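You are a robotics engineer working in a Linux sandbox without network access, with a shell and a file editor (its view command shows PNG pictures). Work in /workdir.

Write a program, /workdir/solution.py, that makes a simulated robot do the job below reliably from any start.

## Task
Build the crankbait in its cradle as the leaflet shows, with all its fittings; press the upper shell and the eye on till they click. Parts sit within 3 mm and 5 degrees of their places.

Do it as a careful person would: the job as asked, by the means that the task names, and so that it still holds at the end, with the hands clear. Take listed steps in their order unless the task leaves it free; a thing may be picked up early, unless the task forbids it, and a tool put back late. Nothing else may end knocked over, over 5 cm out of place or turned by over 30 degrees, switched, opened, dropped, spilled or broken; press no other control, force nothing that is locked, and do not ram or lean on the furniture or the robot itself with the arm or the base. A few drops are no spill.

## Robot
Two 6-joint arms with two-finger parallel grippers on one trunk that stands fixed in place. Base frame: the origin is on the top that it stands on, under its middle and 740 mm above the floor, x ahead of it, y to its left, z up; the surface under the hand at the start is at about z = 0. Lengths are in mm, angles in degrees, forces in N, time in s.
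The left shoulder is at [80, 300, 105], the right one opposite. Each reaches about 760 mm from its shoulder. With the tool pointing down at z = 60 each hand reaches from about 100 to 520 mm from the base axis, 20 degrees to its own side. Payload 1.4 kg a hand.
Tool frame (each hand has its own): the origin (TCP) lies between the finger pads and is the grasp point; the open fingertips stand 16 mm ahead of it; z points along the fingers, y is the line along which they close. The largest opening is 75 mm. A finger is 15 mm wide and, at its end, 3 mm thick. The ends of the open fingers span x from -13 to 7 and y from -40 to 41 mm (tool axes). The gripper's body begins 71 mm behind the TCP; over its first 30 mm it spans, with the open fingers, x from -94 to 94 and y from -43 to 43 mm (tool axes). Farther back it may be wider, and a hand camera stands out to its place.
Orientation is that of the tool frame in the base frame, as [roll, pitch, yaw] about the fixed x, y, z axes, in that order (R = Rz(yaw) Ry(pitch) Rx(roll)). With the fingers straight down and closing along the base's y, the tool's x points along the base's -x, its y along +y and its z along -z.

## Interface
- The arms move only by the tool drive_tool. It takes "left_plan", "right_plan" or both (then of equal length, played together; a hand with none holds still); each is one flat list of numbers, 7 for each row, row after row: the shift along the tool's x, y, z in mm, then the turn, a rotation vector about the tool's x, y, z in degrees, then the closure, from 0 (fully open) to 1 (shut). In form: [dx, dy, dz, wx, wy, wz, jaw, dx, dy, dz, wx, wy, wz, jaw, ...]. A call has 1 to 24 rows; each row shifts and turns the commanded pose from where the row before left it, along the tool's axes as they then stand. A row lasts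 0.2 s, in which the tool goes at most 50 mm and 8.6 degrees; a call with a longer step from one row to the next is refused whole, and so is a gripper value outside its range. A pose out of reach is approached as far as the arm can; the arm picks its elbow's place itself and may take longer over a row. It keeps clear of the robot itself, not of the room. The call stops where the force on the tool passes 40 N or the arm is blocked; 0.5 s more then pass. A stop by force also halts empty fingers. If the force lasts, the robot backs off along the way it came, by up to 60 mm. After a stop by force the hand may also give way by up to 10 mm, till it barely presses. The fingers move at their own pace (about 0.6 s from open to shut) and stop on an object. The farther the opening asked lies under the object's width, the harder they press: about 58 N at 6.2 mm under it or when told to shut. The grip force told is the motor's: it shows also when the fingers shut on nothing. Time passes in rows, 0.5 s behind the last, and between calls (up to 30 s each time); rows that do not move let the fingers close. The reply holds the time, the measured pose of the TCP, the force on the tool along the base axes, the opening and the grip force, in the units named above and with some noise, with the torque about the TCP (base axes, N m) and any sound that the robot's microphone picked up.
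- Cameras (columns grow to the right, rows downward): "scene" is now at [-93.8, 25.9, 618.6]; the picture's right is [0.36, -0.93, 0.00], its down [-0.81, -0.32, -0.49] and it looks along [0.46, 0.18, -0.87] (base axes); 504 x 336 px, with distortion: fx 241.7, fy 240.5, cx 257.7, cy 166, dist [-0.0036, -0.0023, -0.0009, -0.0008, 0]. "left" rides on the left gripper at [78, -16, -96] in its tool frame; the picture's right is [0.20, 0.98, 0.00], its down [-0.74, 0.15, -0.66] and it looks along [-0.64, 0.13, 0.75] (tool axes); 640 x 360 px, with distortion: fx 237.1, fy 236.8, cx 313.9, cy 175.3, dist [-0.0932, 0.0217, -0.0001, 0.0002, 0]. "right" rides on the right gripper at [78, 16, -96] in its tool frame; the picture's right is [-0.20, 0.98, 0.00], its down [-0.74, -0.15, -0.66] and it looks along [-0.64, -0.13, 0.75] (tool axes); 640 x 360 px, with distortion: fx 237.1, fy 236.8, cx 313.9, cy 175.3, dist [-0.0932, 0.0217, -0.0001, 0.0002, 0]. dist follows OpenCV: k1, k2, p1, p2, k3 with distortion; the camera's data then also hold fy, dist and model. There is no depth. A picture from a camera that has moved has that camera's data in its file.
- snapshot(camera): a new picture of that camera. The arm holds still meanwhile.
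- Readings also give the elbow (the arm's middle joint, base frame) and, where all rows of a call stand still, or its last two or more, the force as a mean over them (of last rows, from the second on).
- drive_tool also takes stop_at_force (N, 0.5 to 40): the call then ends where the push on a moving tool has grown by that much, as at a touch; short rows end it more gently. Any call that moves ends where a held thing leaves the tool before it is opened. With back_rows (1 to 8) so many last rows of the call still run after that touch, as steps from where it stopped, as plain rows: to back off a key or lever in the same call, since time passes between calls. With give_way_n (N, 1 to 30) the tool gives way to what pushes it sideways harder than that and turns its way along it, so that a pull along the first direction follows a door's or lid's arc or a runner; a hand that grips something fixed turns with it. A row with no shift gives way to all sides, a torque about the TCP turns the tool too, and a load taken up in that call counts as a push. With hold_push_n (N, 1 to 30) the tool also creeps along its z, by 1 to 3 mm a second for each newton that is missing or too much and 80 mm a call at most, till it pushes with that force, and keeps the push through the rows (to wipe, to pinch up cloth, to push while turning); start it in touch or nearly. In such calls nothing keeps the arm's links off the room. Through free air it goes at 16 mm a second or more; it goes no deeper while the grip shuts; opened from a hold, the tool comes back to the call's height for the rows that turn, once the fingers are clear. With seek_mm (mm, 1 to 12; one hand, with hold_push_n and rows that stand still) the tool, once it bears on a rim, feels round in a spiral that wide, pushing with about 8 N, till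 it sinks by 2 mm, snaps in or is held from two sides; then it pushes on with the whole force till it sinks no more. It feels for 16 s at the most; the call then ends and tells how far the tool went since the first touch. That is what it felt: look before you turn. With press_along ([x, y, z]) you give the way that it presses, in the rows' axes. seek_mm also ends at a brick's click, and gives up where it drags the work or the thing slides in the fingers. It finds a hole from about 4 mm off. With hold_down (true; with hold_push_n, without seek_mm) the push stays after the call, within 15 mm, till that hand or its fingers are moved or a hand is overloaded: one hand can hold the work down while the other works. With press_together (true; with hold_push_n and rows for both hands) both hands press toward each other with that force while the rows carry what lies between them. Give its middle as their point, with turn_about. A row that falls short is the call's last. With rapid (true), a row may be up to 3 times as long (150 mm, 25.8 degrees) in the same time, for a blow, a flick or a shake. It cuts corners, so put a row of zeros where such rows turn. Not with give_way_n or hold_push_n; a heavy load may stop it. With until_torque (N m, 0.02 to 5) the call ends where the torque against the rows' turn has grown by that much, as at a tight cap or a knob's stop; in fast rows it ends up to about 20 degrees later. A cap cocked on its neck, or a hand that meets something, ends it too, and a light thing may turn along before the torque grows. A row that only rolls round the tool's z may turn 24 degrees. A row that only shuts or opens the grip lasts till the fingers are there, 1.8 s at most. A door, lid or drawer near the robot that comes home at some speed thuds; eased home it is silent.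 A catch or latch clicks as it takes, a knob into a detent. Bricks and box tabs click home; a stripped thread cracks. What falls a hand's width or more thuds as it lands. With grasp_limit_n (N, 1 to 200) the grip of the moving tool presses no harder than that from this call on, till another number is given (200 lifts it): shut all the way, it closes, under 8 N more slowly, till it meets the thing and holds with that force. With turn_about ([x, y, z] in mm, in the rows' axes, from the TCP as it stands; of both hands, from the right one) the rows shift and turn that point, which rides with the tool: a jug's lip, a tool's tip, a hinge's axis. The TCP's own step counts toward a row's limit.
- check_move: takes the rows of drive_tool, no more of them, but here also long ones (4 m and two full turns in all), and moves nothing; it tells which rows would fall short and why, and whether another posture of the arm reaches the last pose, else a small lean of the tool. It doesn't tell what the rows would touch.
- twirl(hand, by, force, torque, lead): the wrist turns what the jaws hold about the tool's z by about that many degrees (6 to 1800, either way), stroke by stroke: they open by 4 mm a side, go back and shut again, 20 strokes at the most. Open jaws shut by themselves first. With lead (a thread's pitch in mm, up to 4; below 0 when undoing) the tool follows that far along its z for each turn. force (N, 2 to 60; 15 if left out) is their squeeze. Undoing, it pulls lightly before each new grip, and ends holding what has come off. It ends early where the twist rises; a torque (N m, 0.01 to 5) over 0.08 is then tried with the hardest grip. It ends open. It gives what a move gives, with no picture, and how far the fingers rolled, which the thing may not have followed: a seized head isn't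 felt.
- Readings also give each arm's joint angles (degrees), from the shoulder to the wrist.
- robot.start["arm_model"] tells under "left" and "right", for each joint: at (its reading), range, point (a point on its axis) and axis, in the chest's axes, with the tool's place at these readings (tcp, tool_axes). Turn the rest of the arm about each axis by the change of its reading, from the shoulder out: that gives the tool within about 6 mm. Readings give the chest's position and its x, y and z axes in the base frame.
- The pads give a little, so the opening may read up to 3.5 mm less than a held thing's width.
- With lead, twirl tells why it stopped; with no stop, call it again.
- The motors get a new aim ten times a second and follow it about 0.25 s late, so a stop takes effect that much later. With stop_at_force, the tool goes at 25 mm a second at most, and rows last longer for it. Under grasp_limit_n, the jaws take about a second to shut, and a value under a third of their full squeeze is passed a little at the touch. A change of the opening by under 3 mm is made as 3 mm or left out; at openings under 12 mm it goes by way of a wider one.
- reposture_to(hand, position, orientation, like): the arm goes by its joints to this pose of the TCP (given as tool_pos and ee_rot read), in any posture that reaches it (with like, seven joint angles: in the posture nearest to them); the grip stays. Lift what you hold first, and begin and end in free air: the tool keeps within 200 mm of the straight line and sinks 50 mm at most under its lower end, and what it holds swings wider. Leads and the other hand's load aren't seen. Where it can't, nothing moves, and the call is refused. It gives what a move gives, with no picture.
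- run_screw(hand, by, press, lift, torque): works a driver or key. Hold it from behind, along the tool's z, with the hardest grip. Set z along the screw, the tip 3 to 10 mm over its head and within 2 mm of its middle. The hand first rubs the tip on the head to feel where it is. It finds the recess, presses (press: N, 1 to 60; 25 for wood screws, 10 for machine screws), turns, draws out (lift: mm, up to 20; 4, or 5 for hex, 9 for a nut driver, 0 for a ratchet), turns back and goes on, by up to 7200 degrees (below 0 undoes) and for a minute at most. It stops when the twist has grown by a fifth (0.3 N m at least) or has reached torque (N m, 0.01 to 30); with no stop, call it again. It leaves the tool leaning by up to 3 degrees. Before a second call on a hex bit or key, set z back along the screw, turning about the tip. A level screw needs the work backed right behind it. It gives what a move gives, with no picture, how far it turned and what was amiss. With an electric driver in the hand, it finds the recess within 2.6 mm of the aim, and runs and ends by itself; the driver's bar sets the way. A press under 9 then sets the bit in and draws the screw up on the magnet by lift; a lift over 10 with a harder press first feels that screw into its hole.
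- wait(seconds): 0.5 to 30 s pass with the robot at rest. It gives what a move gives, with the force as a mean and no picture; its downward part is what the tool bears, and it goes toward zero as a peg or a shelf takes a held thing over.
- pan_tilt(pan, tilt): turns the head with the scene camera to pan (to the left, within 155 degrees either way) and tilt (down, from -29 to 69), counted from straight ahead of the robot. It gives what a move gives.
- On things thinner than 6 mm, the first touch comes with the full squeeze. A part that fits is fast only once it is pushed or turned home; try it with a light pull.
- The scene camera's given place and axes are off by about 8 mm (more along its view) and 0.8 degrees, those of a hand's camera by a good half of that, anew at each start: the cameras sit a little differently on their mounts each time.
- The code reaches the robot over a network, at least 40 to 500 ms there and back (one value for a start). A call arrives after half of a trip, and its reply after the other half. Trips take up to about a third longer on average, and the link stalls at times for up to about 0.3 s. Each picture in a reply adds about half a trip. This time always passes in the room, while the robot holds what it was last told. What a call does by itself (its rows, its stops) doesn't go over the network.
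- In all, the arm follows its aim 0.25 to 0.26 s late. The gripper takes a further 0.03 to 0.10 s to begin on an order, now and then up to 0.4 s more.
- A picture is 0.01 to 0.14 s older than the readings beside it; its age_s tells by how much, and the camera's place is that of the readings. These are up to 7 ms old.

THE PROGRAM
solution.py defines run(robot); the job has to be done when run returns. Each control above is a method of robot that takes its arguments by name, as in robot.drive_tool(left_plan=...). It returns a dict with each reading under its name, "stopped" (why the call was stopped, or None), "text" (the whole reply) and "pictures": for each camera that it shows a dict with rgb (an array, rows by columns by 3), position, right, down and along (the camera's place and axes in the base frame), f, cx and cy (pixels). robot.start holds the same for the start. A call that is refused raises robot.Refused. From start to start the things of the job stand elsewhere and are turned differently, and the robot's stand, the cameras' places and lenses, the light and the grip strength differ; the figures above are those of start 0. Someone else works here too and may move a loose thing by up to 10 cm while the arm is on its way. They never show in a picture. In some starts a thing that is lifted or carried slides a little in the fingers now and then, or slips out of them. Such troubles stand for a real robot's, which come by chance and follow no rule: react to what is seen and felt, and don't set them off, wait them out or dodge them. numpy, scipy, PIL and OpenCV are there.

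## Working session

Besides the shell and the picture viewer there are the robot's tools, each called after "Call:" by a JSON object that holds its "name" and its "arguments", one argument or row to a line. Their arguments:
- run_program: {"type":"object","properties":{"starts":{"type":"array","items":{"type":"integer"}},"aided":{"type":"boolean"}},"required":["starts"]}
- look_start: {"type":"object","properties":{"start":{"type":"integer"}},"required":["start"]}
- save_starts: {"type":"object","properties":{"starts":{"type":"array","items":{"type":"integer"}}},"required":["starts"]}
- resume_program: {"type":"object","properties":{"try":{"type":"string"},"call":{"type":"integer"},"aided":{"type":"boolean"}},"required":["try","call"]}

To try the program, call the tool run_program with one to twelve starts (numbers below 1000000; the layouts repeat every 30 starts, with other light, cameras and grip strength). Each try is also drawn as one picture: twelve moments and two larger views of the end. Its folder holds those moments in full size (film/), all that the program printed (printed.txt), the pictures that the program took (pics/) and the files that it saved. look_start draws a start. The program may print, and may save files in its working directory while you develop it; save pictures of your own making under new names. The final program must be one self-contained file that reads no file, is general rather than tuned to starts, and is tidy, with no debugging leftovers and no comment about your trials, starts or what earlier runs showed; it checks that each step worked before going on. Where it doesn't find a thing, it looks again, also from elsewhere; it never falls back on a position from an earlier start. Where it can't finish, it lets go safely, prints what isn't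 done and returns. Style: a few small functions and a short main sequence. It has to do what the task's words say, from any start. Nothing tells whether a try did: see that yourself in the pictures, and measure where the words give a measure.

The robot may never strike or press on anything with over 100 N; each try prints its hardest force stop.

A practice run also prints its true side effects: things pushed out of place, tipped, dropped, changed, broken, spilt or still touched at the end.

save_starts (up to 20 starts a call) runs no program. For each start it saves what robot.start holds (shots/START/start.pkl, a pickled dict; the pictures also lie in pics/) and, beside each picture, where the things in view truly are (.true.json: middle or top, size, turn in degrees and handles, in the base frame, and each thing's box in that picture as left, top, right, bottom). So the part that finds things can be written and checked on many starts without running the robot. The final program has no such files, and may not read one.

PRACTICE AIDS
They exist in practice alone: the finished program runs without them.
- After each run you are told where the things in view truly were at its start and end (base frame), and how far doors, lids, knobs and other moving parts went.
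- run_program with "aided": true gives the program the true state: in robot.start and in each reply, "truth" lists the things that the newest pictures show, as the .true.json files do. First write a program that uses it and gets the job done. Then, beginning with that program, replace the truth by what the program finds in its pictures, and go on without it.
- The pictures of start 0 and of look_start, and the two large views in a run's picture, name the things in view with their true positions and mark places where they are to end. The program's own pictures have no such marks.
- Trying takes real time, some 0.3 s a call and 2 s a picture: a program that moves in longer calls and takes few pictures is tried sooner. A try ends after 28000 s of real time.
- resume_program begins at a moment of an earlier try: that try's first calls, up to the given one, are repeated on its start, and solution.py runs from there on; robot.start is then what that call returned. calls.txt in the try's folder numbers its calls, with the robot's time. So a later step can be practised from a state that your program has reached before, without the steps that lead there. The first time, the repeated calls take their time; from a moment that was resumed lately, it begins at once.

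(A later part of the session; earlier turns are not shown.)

```bash
cd /workdir; cat src/z_main.py src/i_find.py
```

```text
# ---------------------------------------------------------------- the job

def recover(bench):
    """After trouble: lifts the hands clear, and keeps them from the postures in which they met it."""
    for arm in bench.arms:
        if not arm.parked and arm.T[2, 3] < 90:
            arm.snags.append(arm.q)
            with contextlib.suppress(Trouble):
                rise(arm)


def accept(bench, part):
    """Takes a part to be done. A shell is a landmark from then on."""
    part.placed = True
    if part.shell:
        bench.mark(part, part.goal)
    for arm in bench.arms:
        arm.snags.clear()


def in_place(bench, part):
    """Whether a part lies in its seat. If it does not, it is then known how it lies."""
    if part.flat and part.anchor is bench.board:
        return False
    if part.inserted and not part.balked and seated(bench, part):
        return True
    find(bench, part)
    T = part.T
    if norm(part.middle - moved(part.goal, part.shape.middle)) > 5:
        level_off(bench, part)
    elif not part.balked:
        part.doubt()
        if seated(bench, part):
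            return True
        part.put(T)
    return False


def place(bench, part):
    """Carries a held part on. One that has balked is set down, and what may have been in its way is checked."""
    if not part.balked:
        part.balked = not carry(bench, part)
        return
    part.balked = False
    for other in bench.parts:
        if other.placed and (other is part.host or part.shape is UPPER):
            other.doubt()
    carry(bench, part, aside=True)


def advance(bench, part):
    """Brings a part one step nearer to being done."""
    for arm in bench.arms:
        if arm.load and arm.load is not part:
            carry(bench, arm.load, aside=True)
    if part.held:
        place(bench, part)
    elif bench.snapped(part):
        accept(bench, part)
    elif not in_place(bench, part):
        pick(bench, part)
        place(bench, part)
    elif part.spots and not any(press(bench, part, spot) for spot in part.spots):
        part.balked = True
    else:
        accept(bench, part)


def assemble(bench):
    while part := next((part for part in bench.parts if not part.placed), None):
        part.tries += 1
        if part.tries > 20:
            raise Trouble(f'the {part.name} would not go in')
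        try:
            if not bench.surveyed:
                get_bearings(bench)
            advance(bench, part)
        except (Trouble, ValueError) as trouble:
            print(f'{trouble}; trying again')
            part.flat = False
            recover(bench)


def withdraw(bench):
    """Sets down what a hand still holds, and takes both hands away."""
    for arm in bench.arms:
        with contextlib.suppress(Trouble):
            if arm.load:
                carry(bench, arm.load, aside=True)
        with contextlib.suppress(Trouble):
            if arm.load:
                let_down(bench, arm)
        with contextlib.suppress(Trouble):
            park(bench, arm)


def run(robot):
    bench = Bench(robot)
    try:
        for arm in bench.arms:
            calibrate(arm)
        assemble(bench)
    except Trouble as trouble:
        print(f'Stopped: {trouble}. Not done:', ', '.join(part.name for part in bench.parts if not part.placed))
    finally:
        withdraw(bench)


# ---------------------------------------------------------------- finding the things

GRID = np.stack(np.mgrid[-150:750:2, -750:850:2], -1)
WORK = ((GRID > (110, -560)) & (GRID < (570, 620))).all(-1)
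# How far a part may seem to be from its seat (sideways, in height, in tilt and in yaw), and the least score there.
LEEWAY = {LOWER: (2, 1.6, 3, 3, .5), WEIGHT: (2.5, 4, 20, 1, .8), RATTLE: (2.5, 4, 20, 1, .8),
          HANGER: (1.4, 1.6, 7, 5, .62), LIP: (2.4, 1.8, 4.5, 4.5, .5), FIN: (1.8, 1.3, 3, 4, .5),
          UPPER: (2.5, 3.8, 3, 3, .42), EYE: (2, 3.6, 14, 1, .45)}


def from_above(picture, colour=COLOURS[0]):
    """Where on the grid, at the boards' height, a picture shows a colour or anything at all."""
    if picture.above is None:
        hue, points = picture.hues().copy(), np.dstack([GRID, np.full(WORK.shape, 12)])
        for shape, T, _ in picture.screens[:2]:
            for solid in shape.solids:
                cv2.fillConvexPoly(hue, cv2.convexHull(picture.pixels(moved(T, solid)).astype(np.int32)), (np.nan,) * 2)
        hue[[0, -1]] = hue[:, [0, -1]] = np.nan
        hue = np.nan_to_num(sample(hue, np.array([picture.pixels(row) for row in points])), nan=99)
        near = norm(points - picture.eye, axis=2) < 560
        picture.above = [np.packbits(near & within(hue, each), 1) for each in COLOURS]
    return np.unpackbits(picture.above[COLOURS.index(colour)], 1) > 0


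def depth_in(mask):
    return 2 * np.minimum(cv2.distanceTransform(mask.astype(np.uint8), cv2.DIST_L2, 5), 1000)


def chart(bench):
    """Maps the clutter, once as it must be kept off and once with room to spare.

    All that is neither mat nor known rises steeply, the leaflet leans back from
    its long foot, and a wall may stand where the mat ends.
    """
    shown, mat, wood = masks = np.zeros((3, *WORK.shape), bool)
    for picture in bench.pictures:
        masks |= [from_above(picture, colour) for colour in COLOURS[:3]]
    bench.explained = bench.explained | (grown(bench.solid()[::2, ::2], 6) > 0)
    odd = ~(mat | wood | bench.explained)
    heights = np.minimum(3 * depth_in(odd), np.where(shown, 130, 70))
    foot = (cv2.blur(np.float32(odd), (61, 3)) > .8) & (GRID[..., 0] > 410)
    leaflet = cv2.dilate(np.uint8(np.maximum.accumulate(foot)), np.ones((5, 81)))
    bench.boards = grown(depth_in(wood & ~mat), 1) > 3
    rails = 18 * (bench.boards & (bench.solid([bench.board])[::2, ::2] < 0))
    heights = np.max([heights, rails, np.minimum(5.5 * np.cumsum(leaflet, 0), 380)], 0)
    wall = 10 * (GRID[0, mat.sum(0) > 60, 1].min(initial=-450) - GRID[..., 1])
    clutter = [np.maximum(.8 * heights - 20, wall + 400), np.maximum(heights, wall + 1050)]
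    bench.clutter = np.float32(clutter).repeat(2, 1).repeat(2, 2)


def sharp(picture):
    return from_above(picture) & (norm(GRID - picture.eye[:2], axis=2) < 270)


def survey(bench, zone, pictures=()):
    """Looks from above at every spot of a zone that the pictures lack, and gives the new ones as they come."""
    unseen = zone & ~np.any([sharp(picture) for picture in pictures], axis=0)
    for arm in sorted(bench.arms, key=lambda arm: arm.parked):
        while (gaps := depth_in(unseen) * (GRID[..., 1] * arm.links.points[0, 1] > -5000)).max() > 14:
            point = GRID[np.unravel_index(gaps.argmax(), gaps.shape)]
            unseen &= norm(GRID - point, axis=2) > 40
            with contextlib.suppress(Trouble):
                picture = view(bench, np.r_[point, 0], 300, [arm])
                unseen &= ~sharp(picture)
                yield picture


def stencils(shape, yaw):
    """Two filters that average over a shape's outline from above, and over a band around it."""
    solids = [moved(turn(z=yaw), solid - shape.middle)[:, 1::-1] / 2 for solid in shape.solids + shape.supports]
    half = int(abs(np.vstack(solids)).max()) + 9
    inside = np.zeros((2 * half + 1,) * 2, np.float32)
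    for solid in solids:
        cv2.fillConvexPoly(inside, cv2.convexHull((solid + half + .5).astype(np.int32)), 1)
    around = grown(inside, 8) - grown(inside, 4)
    return inside / inside.sum(), around / around.sum()


def clues(bench, thing, pictures):
    """Where the pictures show a patch of a thing's colour and size on bare ground: points and yaws, best first."""
    others = [part for part in bench.parts if part is not thing and thing.host and not (part.placed and part.shell)]
    area = np.s_[90:400, 60:720]
    allowed = (WORK & (grown(bench.solid(others)[::2, ::2], 2) < 0))[area]
    cradle = (bench.solid([bench.cradle], thing)[::2, ::2][area] > 0) & (thing.shape.colour is not GREY)
    like, bare, total = np.zeros((3, *allowed.shape), np.float32)
    for picture in pictures:
        shown, mat, wood, patch = (from_above(picture, colour)[area] for colour in (*COLOURS[:3], thing.shape.colour))
        weight = shown / (((GRID[area] - picture.eye[:2]) ** 2 @ [1, 1]) / 200 ** 2 + 1) ** 2
        like += weight * patch
        bare += weight * ((mat | wood | cradle) & ~patch)
        total += weight
    like, bare = like / (total + .01), (bare + .005) / (total + .01)
    yaws = [0] if thing.round else range(0, 180, 15)
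    answers = np.array([cv2.filter2D(like, -1, inside) * cv2.filter2D(bare, -1, around) ** (4 if thing.small else 2)
                        for yaw in yaws for inside, around in [stencils(thing.shape, yaw)]])
    top = cv2.GaussianBlur(answers.max(0), (0, 0), 1)
    peaks = np.argwhere((top > .03) & (top == cv2.dilate(top, np.ones((9 if thing.small else 41,) * 2))) & allowed)
    return [(np.r_[GRID[area][i, j], 12], yaws[answers[:, i, j].argmax()])
            for i, j in sorted(peaks, key=lambda k: -top[tuple(k)])]


def stances(thing, yaw, uneven):
    """The ways in which a thing may lie at about a yaw, in one list for each side that it may rest on."""
    if thing.round:
        return [[at()], [turn(z=yaw) @ turn(y=90) for yaw in range(0, 180, 30)]]
    flat, askew = [(0, 0)], [(0, 0), (14, 0), (-14, 0), (0, 7), (0, -7)]
    sides = {LOWER: [askew], UPPER: [askew], LIP: [flat, [(90, 0)]], FIN: [askew if uneven else flat],
             HANGER: [flat, [(40, 0), (-40, 0)]][:1 + uneven]}.get(thing.shape, [flat])
    return [[turn(z=yaw + quarter + off) @ turn(*tilt) for quarter in range(0, 360, 90 if thing.shape is BOARD else 180)
             for off in (-6, 0, 6) for tilt in tilts] for tilts in sides]


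def lying(thing, stance, floor, eye, point):
    """A thing's pose when it lies in a stance on the floor, behind a point as seen from an eye."""
    T = stance @ at(*-thing.shape.middle)
    rise = -moved(T, thing.shape.corners)[:, 2].min()
    for z in np.arange(40., -1, -2):
        middle = eye + (point - eye) * (z + rise - eye[2]) / (point[2] - eye[2])
        if floor[cells(middle)] > z - 1.5:
            break
    return at(*middle) @ T


def match(bench, thing, pictures, point, yaw):
    """The fits of a thing about a point, in the two pictures that show it best, unless another part is known there."""
    floor = bench.floor(thing) if isinstance(thing, Part) else np.zeros(CELLS)
    outline = moved(at(*point, yaw), 1.2 * (thing.shape.corners - thing.shape.middle))
    pictures = sorted(pictures, key=lambda picture: -picture.shows(outline).mean() ** 3 / norm(point - picture.eye))
    sigmas, reach = ((8, 8, 6, 3, 3, 12), 14) if thing.small else ((15, 15, 10, 8, 8, 8), 16)
    uneven = int(np.ptp(floor[cells(outline)]) > 8)
    fits = [locate(picture, thing.shape, [lying(thing, stance, floor, picture.eye, point) for stance in side], sigmas, reach)
            for picture in pictures[:2] for side in stances(thing, yaw, uneven)]
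    others = [other.middle for other in bench.parts if other.known and other.small and other is not thing]
    return [found for found in fits if found.score > thing.shape.sure
            and not (thing.small and any(norm(moved(found.T, thing.shape.middle) - other) < 9 for other in others))]


def spot(bench, thing, pictures, tries=2):
    """The fits of a thing anywhere in the pictures."""
    return [found for clue in clues(bench, thing, pictures)[:tries] for found in match(bench, thing, pictures, *clue)]


def sightings(bench, part, picture):
    """The poses that a picture allows for a part: near the one it had or, if it is loose, elsewhere."""
    fits = [locate(picture, part.shape, [part.T], (5, 5, 5, 6, 6, 8), 16)]
    if best(fits).score < .9:
        fits += match(bench, part, [picture], part.middle, yaw_of(part.T))
        if best(fits).score < .62:
            fits += spot(bench, part, [picture])
    return [found for found in fits if found.score > max(part.shape.sure, best(fits).score - .25)]


def confirm(picture, part, first):
    """How well a picture from another side bears out a fit."""
    cov = 2 * first.cov + spread(.7, .7, .7, .5, .5, .5)
    found = locate(picture, part.shape, [first.T], cov, 20 if part.small else 12)
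    change = unstep(inv(first.T) @ found.T)
    found.score = np.sqrt(found.score * first.score) - change @ np.linalg.solve(cov, change) / 500
    return found


def examine(bench, part):
    """Fixes a loose part's pose from two sides; false if it is not in sight there."""
    eyes, fits, blank = [], [], 0
    while len(eyes) < 5 and blank < 2 + bool(fits):
        aim = part.middle
        picture = view(bench, aim, 150 if part.small else 210, shun=eyes[-2:])
        found = best(confirm(picture, part, first) for first in fits)
        if found.score > (.65 if part.slug or part.shape is HANGER else .5):
            part.put(found.T)
            return True
        eyes.append(picture.eye)
        new = sightings(bench, part, picture)
        fits, blank = [first for first in fits[-4:] if first.score > .55] + new, blank + (not new)
        if fits:
            part.put(best(fits).T)
        if norm(part.middle - aim) > 50:
            fits = []
    return False


def seated(bench, part):
    """Whether two or more slanting views together show a part in its seat."""
    eyes, views = [part.middle + UP], []
    while len(views) < 3 and len(eyes) < 6:
        picture = view(bench, part.middle, 150 if part.small else 210, shun=eyes)
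        eyes.append(picture.eye)
        if not bench.oriented:
            check_cradle(bench, picture.arm)
            continue
        views.append((picture, part.shape))
        if len(views) > 1:
            found = fit(views, part.goal, spread(1.5, 1.5, 2, 4, 4, 3))
            turned = inv(part.goal) @ found.T
            miss = moved(turned, part.shape.middle) - part.shape.middle
            off = [norm(miss[:2]), abs(miss[2]), tilt_of(turned), 0 if part.round else abs(yaw_of(turned))]
            if np.less(off, LEEWAY[part.whole][:4]).all() and found.score > LEEWAY[part.whole][4]:
                return True
    return False


def candidates(bench, part):
    """Poses in which to look for a part: the one it had, then those that a new survey shows."""
    if part.known:
        yield part.T
    part.forget()
    bench.pictures = []
    take_stock(bench)
    if part.on_board is not None and bench.board.known and not part.grip:
        yield bench.board.T @ part.on_board
    fits = [best(match(bench, part, bench.pictures, *clue)) for clue in clues(bench, part, bench.pictures)[:6]]
    yield from [found.T for found in sorted(fits, key=lambda found: -found.score)[:3] if found.score]


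def find(bench, part):
    """Makes sure where a part lies, and how."""
    for T in candidates(bench, part):
        part.put(T)
        if examine(bench, part):
            return chart(bench)
    for other in bench.parts:
        if other.whole is part.whole and other.anchor is None:
            other.forget()
    part.doubt()
    raise Trouble(f'the {part.name} is not to be found')


def level_off(bench, part):
    """If a part seems to rest flat on something, takes that to be exactly so."""
    T, middle, floor = part.T, part.middle, bench.floor(part)
    axis = T[:3, abs(T[2, :3]).argmax()]
    askew = np.degrees(np.cross(axis * np.sign(axis[2]), UP))
    T = at(*middle) @ turn(*askew) @ at(*-middle) @ T
    foot = moved(T, part.shape.corners)[:, 2].min()
    under = np.r_[0, np.maximum(floor[cells(middle + level(circle(0, 0, 12, 12), 0))] - .3, 0).round()]
    rest = under[abs(under - foot).argmin()]
    part.flat = norm(askew) < (9 if part.round else 3) and abs(rest - foot) < (6 if part.slug else 3.5) and not part.shell
    if part.flat:
        part.put(at(z=rest - foot) @ T)


def landmark(bench, thing, pictures):
    """Looks for the cradle or the board in the pictures, and marks it if a closer look bears it out."""
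    bare = .7 if bench.parts[0].anchor is thing else 1
    for clue in clues(bench, thing, pictures)[:2]:
        found = best(match(bench, thing, pictures, *clue))
        if found.score > .6 * bare:
            picture = view(bench, moved(found.T, thing.shape.middle), 250)
            found = best(spot(bench, thing, [picture]))
            if found.score > .75 * bare and (thing is bench.cradle
                                             or locate(picture, RINGS, [found.T], [1] * 6, 1).score > .6):
                bench.mark(thing, at(*found.T[:2, 3], 0, yaw_of(found.T)))
                bench.stage(picture, picture.arm)
                return bench.sight(picture.arm, picture, thing)
    return False


def find_cradle(bench):
    middle = WORK & (abs(GRID[..., 1]) < 200) & (abs(GRID[..., 0] - 330) < 80)
    for picture in itertools.chain(survey(bench, middle), survey(bench, WORK)):
        if landmark(bench, bench.cradle, [picture]):
            return
    raise Trouble('the cradle is not to be found')


def check_cradle(bench, arm):
    """Makes sure that the cradle stands where it stood."""
    view(bench, bench.cradle.middle, 250, [arm])
    if not bench.cradle.seen:
        shells = [part for part in bench.parts if part.shell and part.placed]
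        for part in shells:
            part.doubt()
            part.placed = part is not shells[-1]
        find_cradle(bench)
        raise Trouble('the cradle has been moved')


def take_stock(bench):
    """Looks over the whole table, and finds the board if it is not where it was."""
    pictures, going_on, board_seen = bench.pictures, bool(bench.pictures), False
    for picture in survey(bench, WORK, pictures):
        pictures.append(picture)
        board_seen |= bench.board.seen
        if going_on:
            chart(bench)
    if not board_seen:
        landmark(bench, bench.board, pictures)
    for picture in pictures:
        picture.camera, picture.above = picture.arm.pose(picture.q) @ picture.arm.mount, None
    chart(bench)


def get_bearings(bench):
    """Learns the arms' errors at the cradle, then where everything lies."""
    chart(bench)
    find_cradle(bench)
    for arm, distance in itertools.product(sorted(bench.arms, key=lambda arm: arm.parked), (300, 220, 170)):
        with contextlib.suppress(Trouble):
            shun = [picture.eye for picture in bench.pictures[-1:]]
            bench.pictures.append(view(bench, bench.cradle.middle, distance, [arm], shun))
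            chart(bench)
    take_stock(bench)
    for part in sorted(bench.parts, key=lambda part: (part.on_board is None, part.small)):
        if part.on_board is not None and bench.board.known:
            part.anchor, part.offset, part.flat = bench.board, part.on_board, True
        elif (found := best(spot(bench, part, bench.pictures, 3 if part.small else 1))).score:
            part.put(found.T)
    chart(bench)
    bench.surveyed = True
```

```bash
cd /workdir; cat src/a_geo.py src/e_arm.py src/g_bench.py
```

```text
"""Builds the crankbait in its cradle, in the order of the leaflet.

Every thing is found by fitting its drawn shape to the edges in a hand camera's
picture. The arms are steered by those fits, since their own readings are off by
more than the half millimetre of play that the fittings have.
Lengths are in mm, angles in degrees; poses are 4 x 4 matrices.
"""
import contextlib
import functools
import itertools

import cv2
import numpy as np
from scipy.linalg import block_diag
from scipy.ndimage import gaussian_filter1d
from scipy.spatial import ConvexHull
from scipy.spatial.transform import Rotation

norm = np.linalg.norm
UP = np.array([0., 0., 1.])


class Trouble(Exception):
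    """A step did not work."""


# ---------------------------------------------------------------- poses

def step(v):
    """The pose made of a shift v[:3] and a rotation vector v[3:]."""
    T = np.eye(4)
    T[:3, :3] = cv2.Rodrigues(np.radians(np.array(v[3:], float)))[0]
    T[:3, 3] = v[:3]
    return T


def unstep(T):
    return np.r_[T[:3, 3], Rotation.from_matrix(T[:3, :3]).as_rotvec(degrees=True)]


def at(x=0., y=0., z=0., yaw=0.):
    return step([x, y, z, 0, 0, yaw])


def turn(x=0., y=0., z=0.):
    return step([0, 0, 0, x, y, z])


def frame(axes, origin):
    u, _, vt = np.linalg.svd(np.array(axes, float).T)
    T = at(*origin)
    T[:3, :3] = u @ vt
    return T


def inv(T):
    R = np.eye(4)
    R[:3, :3] = T[:3, :3].T
    R[:3, 3] = -T[:3, 3] @ T[:3, :3]
    return R


def moved(T, points):
    return np.asarray(points, float) @ T[:3, :3].T + T[:3, 3]


def unit(v):
    return v / (norm(v, axis=-1, keepdims=True) + 1e-12)


def yaw_of(T):
    return np.degrees(np.arctan2(T[1, 0], T[0, 0]))


def tilt_of(T):
    return np.degrees(np.arccos(np.clip(T[2, 2], -1, 1)))


def wrap(angle):
    return (angle + 180) % 360 - 180



# ---------------------------------------------------------------- the arms

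DOWN = turn(y=180)
JOINTS = [0, 1, 3, 4, 5, 6]
SLACK = np.array([.25, .7, .6, .5, .5, .5])
STIFFNESS = 1000 * np.radians([85, 85, 85, 9, 10, 10])
WIGGLE = np.outer([*np.linspace(2.1, .9, 10) * (-1) ** np.arange(10), 0], [.3, .7, -.55, .5, .55, .5])


def hand(x, y, z, yaw=0., lean=0.):
    """A tool pose with the fingers down, leaning toward the heading yaw."""
    return at(x, y, z, yaw) @ turn(y=-lean) @ DOWN


def clicked(reply):
    return any(sound in reply['text'].partition('heard')[2] for sound in ('click', 'snap'))


class Errors:
    """A Kalman filter for the gap between the arms' readings and the truth.

    For each arm it holds the joints' zeros and sag, the base's and the tool's
    offset, and a drift that holds only near the last posture. For each landmark
    it holds x, y and yaw.
    """
    ARM = np.array([1, 1.5, 1.5, 2.5, 2, 1.5, 0, 1, 1.5, 3, 3, 0, 3, 3, 3, .5, .7, .05,
                    1, 1, 2, .5, .5, .5, .7, .7, .7, .2, .2, .2])

    def __init__(self):
        self.x, self.cov = np.zeros(0), np.zeros((0, 0))

    def add(self, values, sigmas):
        self.x, self.cov = np.r_[self.x, values], block_diag(self.cov, spread(*sigmas))
        return np.arange(len(self.x) - len(values), len(self.x))

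    def fade(self, slots, kept, sigmas):
        scale = np.ones(len(self.x))
        scale[slots] = kept
        self.x, self.cov = self.x * scale, self.cov * np.outer(scale, scale)
        self.cov[slots, slots] += (1 - kept ** 2) * sigmas ** 2

    def learn(self, miss, slots, noise):
        """Takes in that miss(), which depends on these slots, should be zero, unless that is too unlikely."""
        def miss_at(x):
            self.x = x
            return miss()

        old, J = self.x, np.zeros((6, len(self.x)))
        now = miss_at(old)
        J[:, slots] = np.array([miss_at(old + d) - now for d in .01 * np.eye(len(old))[slots]]).T / .01
        firmness = np.linalg.inv(J @ self.cov @ J.T + noise)
        gain, x = self.cov @ J.T @ firmness, old
        for _ in range(3):
            surprise = miss_at(x) + J @ (old - x)
            x = old - gain @ surprise
        likely = surprise @ firmness @ surprise < 80
        self.x, self.cov = (x, self.cov - gain @ J @ self.cov) if likely else (old, self.cov)
        return likely


class Mark:
    """The place of a landmark, kept in the filter."""

    def __init__(self, errors, T):
        self.errors, self.slots = errors, errors.add([*T[:2, 3], yaw_of(T)], [20, 20, 8])

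    @property
    def T(self):
        x, y, yaw = self.errors.x[self.slots]
        return at(x, y, 0, yaw)


class Linkage:
    """An arm's joints. Angles and poses may come in stacks."""

    def __init__(self, model, chest):
        self.rest, self.range, axes, points = (np.array(model[k], float)[JOINTS] for k in ('at', 'range', 'axis', 'point'))
        self.axes, self.points = unit(axes), points + chest
        self.tool = frame(model['tool_axes'], np.add(model['tcp'], chest))
        self.twists = np.zeros((6, 4, 4))
        self.twists[:, :3, :3] = np.cross(np.eye(3), self.axes[:, None])
        self.twists[:, :3, 3] = np.cross(self.points, self.axes)
        base, shoulder, elbow, hinge, swivel, roll = self.points
        wrist = roll + self.axes[5] * ((swivel - roll) @ self.axes[5])
        self.wrist = inv(self.tool) @ [*wrist, 1]
        self.shoulder = (shoulder - base)[2] + 1j * norm((shoulder - base)[:2])
        self.senses = np.sign(self.axes[range(6), [2, 1, 1, 1, 0, 2]])
        self.lengths = norm(elbow - shoulder), norm(hinge - elbow), norm(wrist - hinge)

    def chain(self, q):
        """The tool's pose, and each joint's axis and place."""
        a = np.radians(q - self.rest)[..., None, None]
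        links = np.eye(4) + np.sin(a) * self.twists + (1 - np.cos(a)) * (self.twists @ self.twists)
        for j in range(1, 6):
            links[..., j, :, :] = links[..., j - 1, :, :] @ links[..., j, :, :]
        axes, points = ((links[..., :3, :3] @ v[..., None])[..., 0] for v in (self.axes, self.points))
        return links[..., 5, :, :] @ self.tool, axes, points + links[..., :3, 3]

    def pose(self, q, errors=None):
        """The tool's pose as it reads or, given the arm's errors, as it truly is."""
        T, axes, points = self.chain(q)
        if errors is None:
            return T
        lever = np.cross(axes, (T @ [-30, 0, -110, 1])[..., None, :3] - points)[..., 2] / 300
        bent = self.chain(q + errors[:6] + errors[6:12] * lever)[0]
        return step(errors[12:18]) @ bent @ step(errors[18:24] + errors[24:])

    def strain(self, q, point, force):
        """How far the soft joints must be told past their place for a point of the tool to push with a force."""
        T, axes, points = self.chain(q)
        return np.cross(axes, (T @ [*point, 1])[..., None, :3] - points) @ force / STIFFNESS

    def bends(self, T):
        """The angles between the links for a pose, by the plain geometry of the arm."""
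        wrist = (T @ self.wrist)[..., :3] - self.points[0]
        heading = np.arctan2(wrist[..., 1], wrist[..., 0])
        x, y, z = ((T[..., 0, k] + 1j * T[..., 1, k]) * np.exp(-1j * heading) for k in range(3))
        pitch = np.arctan2(-z.real, -T[..., 2, 2])
        upper, fore, drop = self.lengths
        reach = wrist[..., 2] + 1j * norm(wrist[..., :2], axis=-1) - self.shoulder + drop * np.exp(1j * pitch)
        elbow = np.arccos(np.clip((abs(reach) ** 2 - upper ** 2 - fore ** 2) / (2 * upper * fore), -1, 1))
        lift = np.angle(reach / (upper + fore * np.exp(1j * elbow)))
        swivel, roll = np.arctan2(z.imag, np.hypot(z.real, T[..., 2, 2])), np.arctan2(-x.imag, y.imag)
        return self.senses * np.degrees(np.stack([heading, lift, elbow, pitch - lift - elbow, swivel, roll], -1))

    def solve(self, T, errors=None, rounds=5):
        """The angles for a pose, and the room that they have."""
        zero, aim = self.rest - self.bends(self.tool), T
        for _ in range(rounds):
            aim = aim @ np.linalg.solve(self.pose(zero + self.bends(aim), errors), T)
        q = zero + self.bends(aim)
        return q, self.room(q, aim)

    def room(self, q, T):
        """How many degrees a posture keeps from the limits, a stretched elbow and the robot itself."""
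        side = np.array([1, np.sign(self.points[0, 1]), 1])
        wrist, grip, camera = ((T @ p)[..., :3] * side for p in (self.wrist, [-28, 0, -37, 1], [64, 0, -131, 1]))
        balls = [(grip, (60, 300, 46), 152), (camera, (60, 300, 75), 128), (grip, (20, -300, 60), 175),
                 (camera, (60, -300, 75), 128), (wrist, (30, -300), 155), (grip, (0, 0), 110), (camera, (0, 0), 62)]
        clear = [norm(point[..., :len(centre)] - centre, axis=-1) - radius for point, centre, radius in balls]
        clear += [norm(wrist[..., :2] - (60, 300), axis=-1) / 2 - 22, q[..., 2] - 25, 2 * (89 - q[..., 0])]
        return np.minimum(np.minimum(q - self.range[:, 0], self.range[:, 1] - q).min(-1), np.min(clear, 0) / 2)


class Arm:
    """One arm, steered in its joints: q is where they read, aim where they are told to go."""

    def __init__(self, robot, side, errors):
        self.robot, self.side, self.errors = robot, side, errors
        self.links = Linkage(robot.start['arm_model'][side], robot.start['chest position'])
        self.slots = errors.add(0 * Errors.ARM, Errors.ARM)
        self.read(robot.start)
        self.aim, self.seen_at, self.trim, self.gape, self.load = self.q, self.q, np.zeros(6), 75, None
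        self.mount = inv(self.links.pose(self.q)) @ Picture(robot.start['pictures'][side]).camera
        self.told_mount, self.told_sums = self.mount, np.c_[.02 * np.eye(6), np.zeros(6)]
        self.parked, self.clicks, self.gripping, self.snags = False, 0, 0., []

    def read(self, reply):
        T = at(*reply[self.side + '_tool_pos'])
        T[:3, :3] = Rotation.from_euler('xyz', reply[self.side + '_ee_rot'], degrees=True).as_matrix()
        self.q = self.links.solve(T)[0]
        self.opening, self.push = reply[self.side + '_opening'], reply[self.side + '_contact_force'][2]

    def pose(self, q):
        return self.links.pose(q, self.errors.x[self.slots])

    @property
    def T(self):
        return self.pose(self.q)

    def solve(self, T, rounds=4):
        return self.links.solve(T, self.errors.x[self.slots], rounds)

    def rows(self, path):
        """Rows that take the aim through these angles; steps that are too long are halved."""
        path, jaw = np.vstack([self.aim, *path]), np.clip(1 - self.gape / 75, 0, 1)
        while True:
            poses = self.links.pose(path)
            rows = np.array([[*unstep(inv(a) @ b), jaw] for a, b in zip(poses, poses[1:])])
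            long = np.nonzero((norm(rows[:, :3], axis=1) > 45) | (norm(rows[:, 3:6], axis=1) > 8.3))[0]
            if not len(long):
                return rows
            path = np.insert(path, long + 1, (path[long] + path[long + 1]) / 2, axis=0)

    def play(self, path, **options):
        """Runs the joints through these angles; false if the arm was stopped."""
        path = np.clip(np.array(path) - self.trim, *(self.links.range + (.3, -.3)).T)
        rows, self.parked = self.rows(path), False
        for k in range(0, len(rows), 24):
            try:
                reply = self.robot.drive_tool(**{self.side + '_plan': rows[k:k + 24].ravel().tolist()}, **options)
            except self.robot.Refused as refusal:
                self.aim = self.q
                raise Trouble(f'a move was refused ({refusal})') from refusal
            self.read(reply)
            self.clicks += clicked(reply)
            halted = reply['stopped'] or 'out of reach' in reply['text']
            self.aim = self.q if halted else path[-1]
            self.snags += [path[-1]] * bool(halted)
            if self.load and (self.opening < self.gripping / 2 or 'left the tool' in str(reply['stopped'])):
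                part, self.load = self.load, None
                part.put(at(z=12 - part.middle[2]) @ part.T)
                raise Trouble(f'the {part.name} slipped out')
            if halted:
                return False
        return True

    def line(self, T, pace=12):
        """Angles along the straight way to a pose."""
        start = self.T
        way = unstep(inv(start) @ T)
        count = int(max(norm(way[:3]) / pace, norm(way[3:]) / 5)) + 1
        path, room = self.solve(np.array([start @ step(way * (k + 1) / count) for k in range(count)]))
        if room[-1] < -1.5:
            raise Trouble(f'the {self.side} arm does not reach there')
        return path

    def lead(self, path):
        """A path with each joint led by as much as its friction holds it back."""
        return path + SLACK * np.clip((path - np.vstack([self.q, path[:-1]])) * len(path) / .1, -1, 1)

    def move(self, T, pace=12):
        path = self.line(T, pace)
        return self.play([*self.lead(path), self.lead(path)[-1], path[-1]])

    def wiggle(self, T):
        """Goes to a pose with a dying wiggle of all joints, which gets past their friction; gives the joints' miss."""
        path = self.line(T)
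        self.play([*self.lead(path), *(path[-1] + WIGGLE * self.links.senses)])
        return self.q - path[-1]

    def settle(self, T):
        """Goes to a pose in free air exactly."""
        for _ in range(3):
            miss = np.clip(self.wiggle(T), -1.5, 1.5)
            self.trim = np.clip(self.trim + miss * np.where(abs(miss) > .45, .8, .3), -2, 2)
            if abs(miss).max() < .55:
                break

    def bear(self, point, *stages):
        """Goes through stages (pose, force, rows), while a point of the tool pushes with that force."""
        path, last = [], self.q
        for T, force, count in stages:
            q = self.line(T)[-1]
            q = q + self.links.strain(q, point, force)
            path.extend(np.linspace(last, q, count + 1)[1:])
            last = q
        return self.play(self.lead(np.array(path)))

    def set_jaws(self, opening, force=200):
        self.gape = opening
        self.play([self.aim + self.trim], grasp_limit_n=force)

    def snapshot(self):
        """A picture. The joints creep, so they are read anew from the camera's told place, less its steady offset."""
        reply = self.robot.snapshot(camera=self.side)
        self.clicks += clicked(reply)
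        picture = Picture(reply['pictures'][self.side])
        told, read = picture.camera @ inv(self.told_mount), self.links.pose(self.q)
        axes = np.c_[np.eye(3), read[:3, :3]]
        self.told_sums += axes.T @ np.c_[axes, (told - read)[:3, 3]]
        told[:3, 3] -= axes @ np.linalg.solve(self.told_sums[:, :6], self.told_sums[:, 6])
        picture.arm, picture.q = self, self.links.solve(told)[0]
        self.errors.fade(self.slots[24:], .8 * np.exp(-norm(picture.q - self.seen_at) / 25), Errors.ARM[24:])
        self.q = self.seen_at = picture.q
        return picture


# ---------------------------------------------------------------- what is known of the table

CORNER, CELLS = np.array([-150, -750]), np.array([900, 1600])


def cells(points):
    k = np.clip((points[..., :2] - CORNER + .5).astype(int), 0, CELLS - 1)
    return k[..., 0], k[..., 1]


def heap(heights, solid):
    """Raises a height map to the top of a convex solid."""
    faces = np.unique(ConvexHull(solid).equations.round(5), axis=0)
    (x0, y0, _), (x1, y1, _) = np.floor(solid.min(0)), np.ceil(solid.max(0))
    grid = np.mgrid[x0:x1 + 1, y0:y1 + 1].reshape(2, -1).T
    meet = (.5 - grid @ faces[:, :2].T - faces[:, 3]) / (faces[:, 2] + 1e-7)
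    top, bottom = meet[:, faces[:, 2] >= 0].min(1), meet[:, faces[:, 2] < 0].max(1)
    k = cells(grid[top > bottom])
    heights[k] = np.maximum(heights[k], top[top > bottom] - .5)


class Bench:
    """The arms, and the things on the table as far as they are known."""

    def __init__(self, robot):
        self.robot, self.errors = robot, Errors()
        self.arms = [Arm(robot, side, self.errors) for side in ('left', 'right')]
        self.cradle, self.board = Thing('cradle', CRADLE), Thing('board', BOARD)
        self.parts = leaflet(self.cradle)
        self.things = [self.cradle, self.board, *self.parts]
        self.clutter = self.boards = None
        self.pictures, self.explained, self.surveyed = [], False, False

    @property
    def clicks(self):
        return sum(arm.clicks for arm in self.arms)

    def snapped(self, part):
        """Whether a part that has to be pressed on has clicked since it was taken up."""
        return bool(part.spots and part.grip) and self.clicks > part.clicks

    @property
    def oriented(self):
        """Whether the last look showed the cradle or a shell in it."""
        return any(thing.seen for thing in self.things if thing is not self.board)

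    def known(self):
        return [thing for thing in self.things if thing.known]

    def solid(self, things=None, but=None):
        """A height map of these things, or of all that are known to lie on the table."""
        heights = np.full(CELLS, -1, np.float32)
        for thing in self.things if things is None else things:
            if thing.known and not thing.held and (but is None or but not in (thing, thing.anchor)):
                for solid in thing.shape.solids + thing.shape.supports:
                    heap(heights, moved(thing.T, solid))
        return heights

    def ground(self, but=None):
        """Two height maps: what a hand must not touch, and what it had better keep off."""
        heights = self.solid(but=but)
        return np.maximum([grown(heights, 1), grown(heights, 5) + 3], self.clutter)

    def floor(self, part):
        """A height map of what a part may lie on."""
        shells = [other for other in self.parts if other.shell and other.placed]
        heights = self.solid([self.cradle, self.board, *shells], part)
        return np.maximum(heights, 12 * self.boards.repeat(2, 0).repeat(2, 1))

    def mark(self, thing, T):
        """Makes a level thing a landmark."""
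        thing.anchor, thing.offset = Mark(self.errors, T), at(z=T[2, 3])

    def stage(self, picture, arm):
        """Tells a picture where its camera truly stood, and what may hide things in it."""
        picture.camera = arm.T @ arm.mount
        picture.screens = [(shape(arm.opening), arm.T, 1) for shape in (fingers, palm)]
        picture.screens += [(thing.shape, thing.T, -1 if thing.shape in (LOWER, UPPER) else .5) for thing in self.known()]

    def sight(self, arm, picture, thing):
        """Learns from how a landmark shows; false if it does not show."""
        self.errors.cov[thing.anchor.slots, thing.anchor.slots] += (.05, .05, .02) if thing in self.parts else .005
        if norm(thing.T[:3, 3] - picture.eye) > 520 or len(picture.edges(thing.shape, thing.T)[0]) < 70:
            return False
        loose = spread(10, 10, 10, 4, 4, 4)
        found = locate(picture, thing.shape, [thing.T], loose, 6)
        if found.score < .6:
            found = locate(picture, thing.shape, [thing.T @ turn(z=yaw) for yaw in range(-8, 9, 2)], loose, 36)
        if found.score < .55 or found.count < 60:
            return False
        shown = inv(found.T) @ picture.camera
        return self.errors.learn(lambda: unstep(shown @ inv(arm.T @ arm.mount) @ thing.T),
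                                 np.r_[arm.slots, thing.anchor.slots],
                                 3 * found.cov + spread(.1, .1, .1, .1, .1, .05))

    def look(self, arm):
        """Takes a picture with a hand's camera and sets the arm's errors by the landmarks in it."""
        picture = arm.snapshot()
        for thing in self.things:
            thing.seen = False
            if isinstance(thing.anchor, Mark):
                self.stage(picture, arm)
                thing.seen = self.sight(arm, picture, thing)
        self.stage(picture, arm)
        return picture
```

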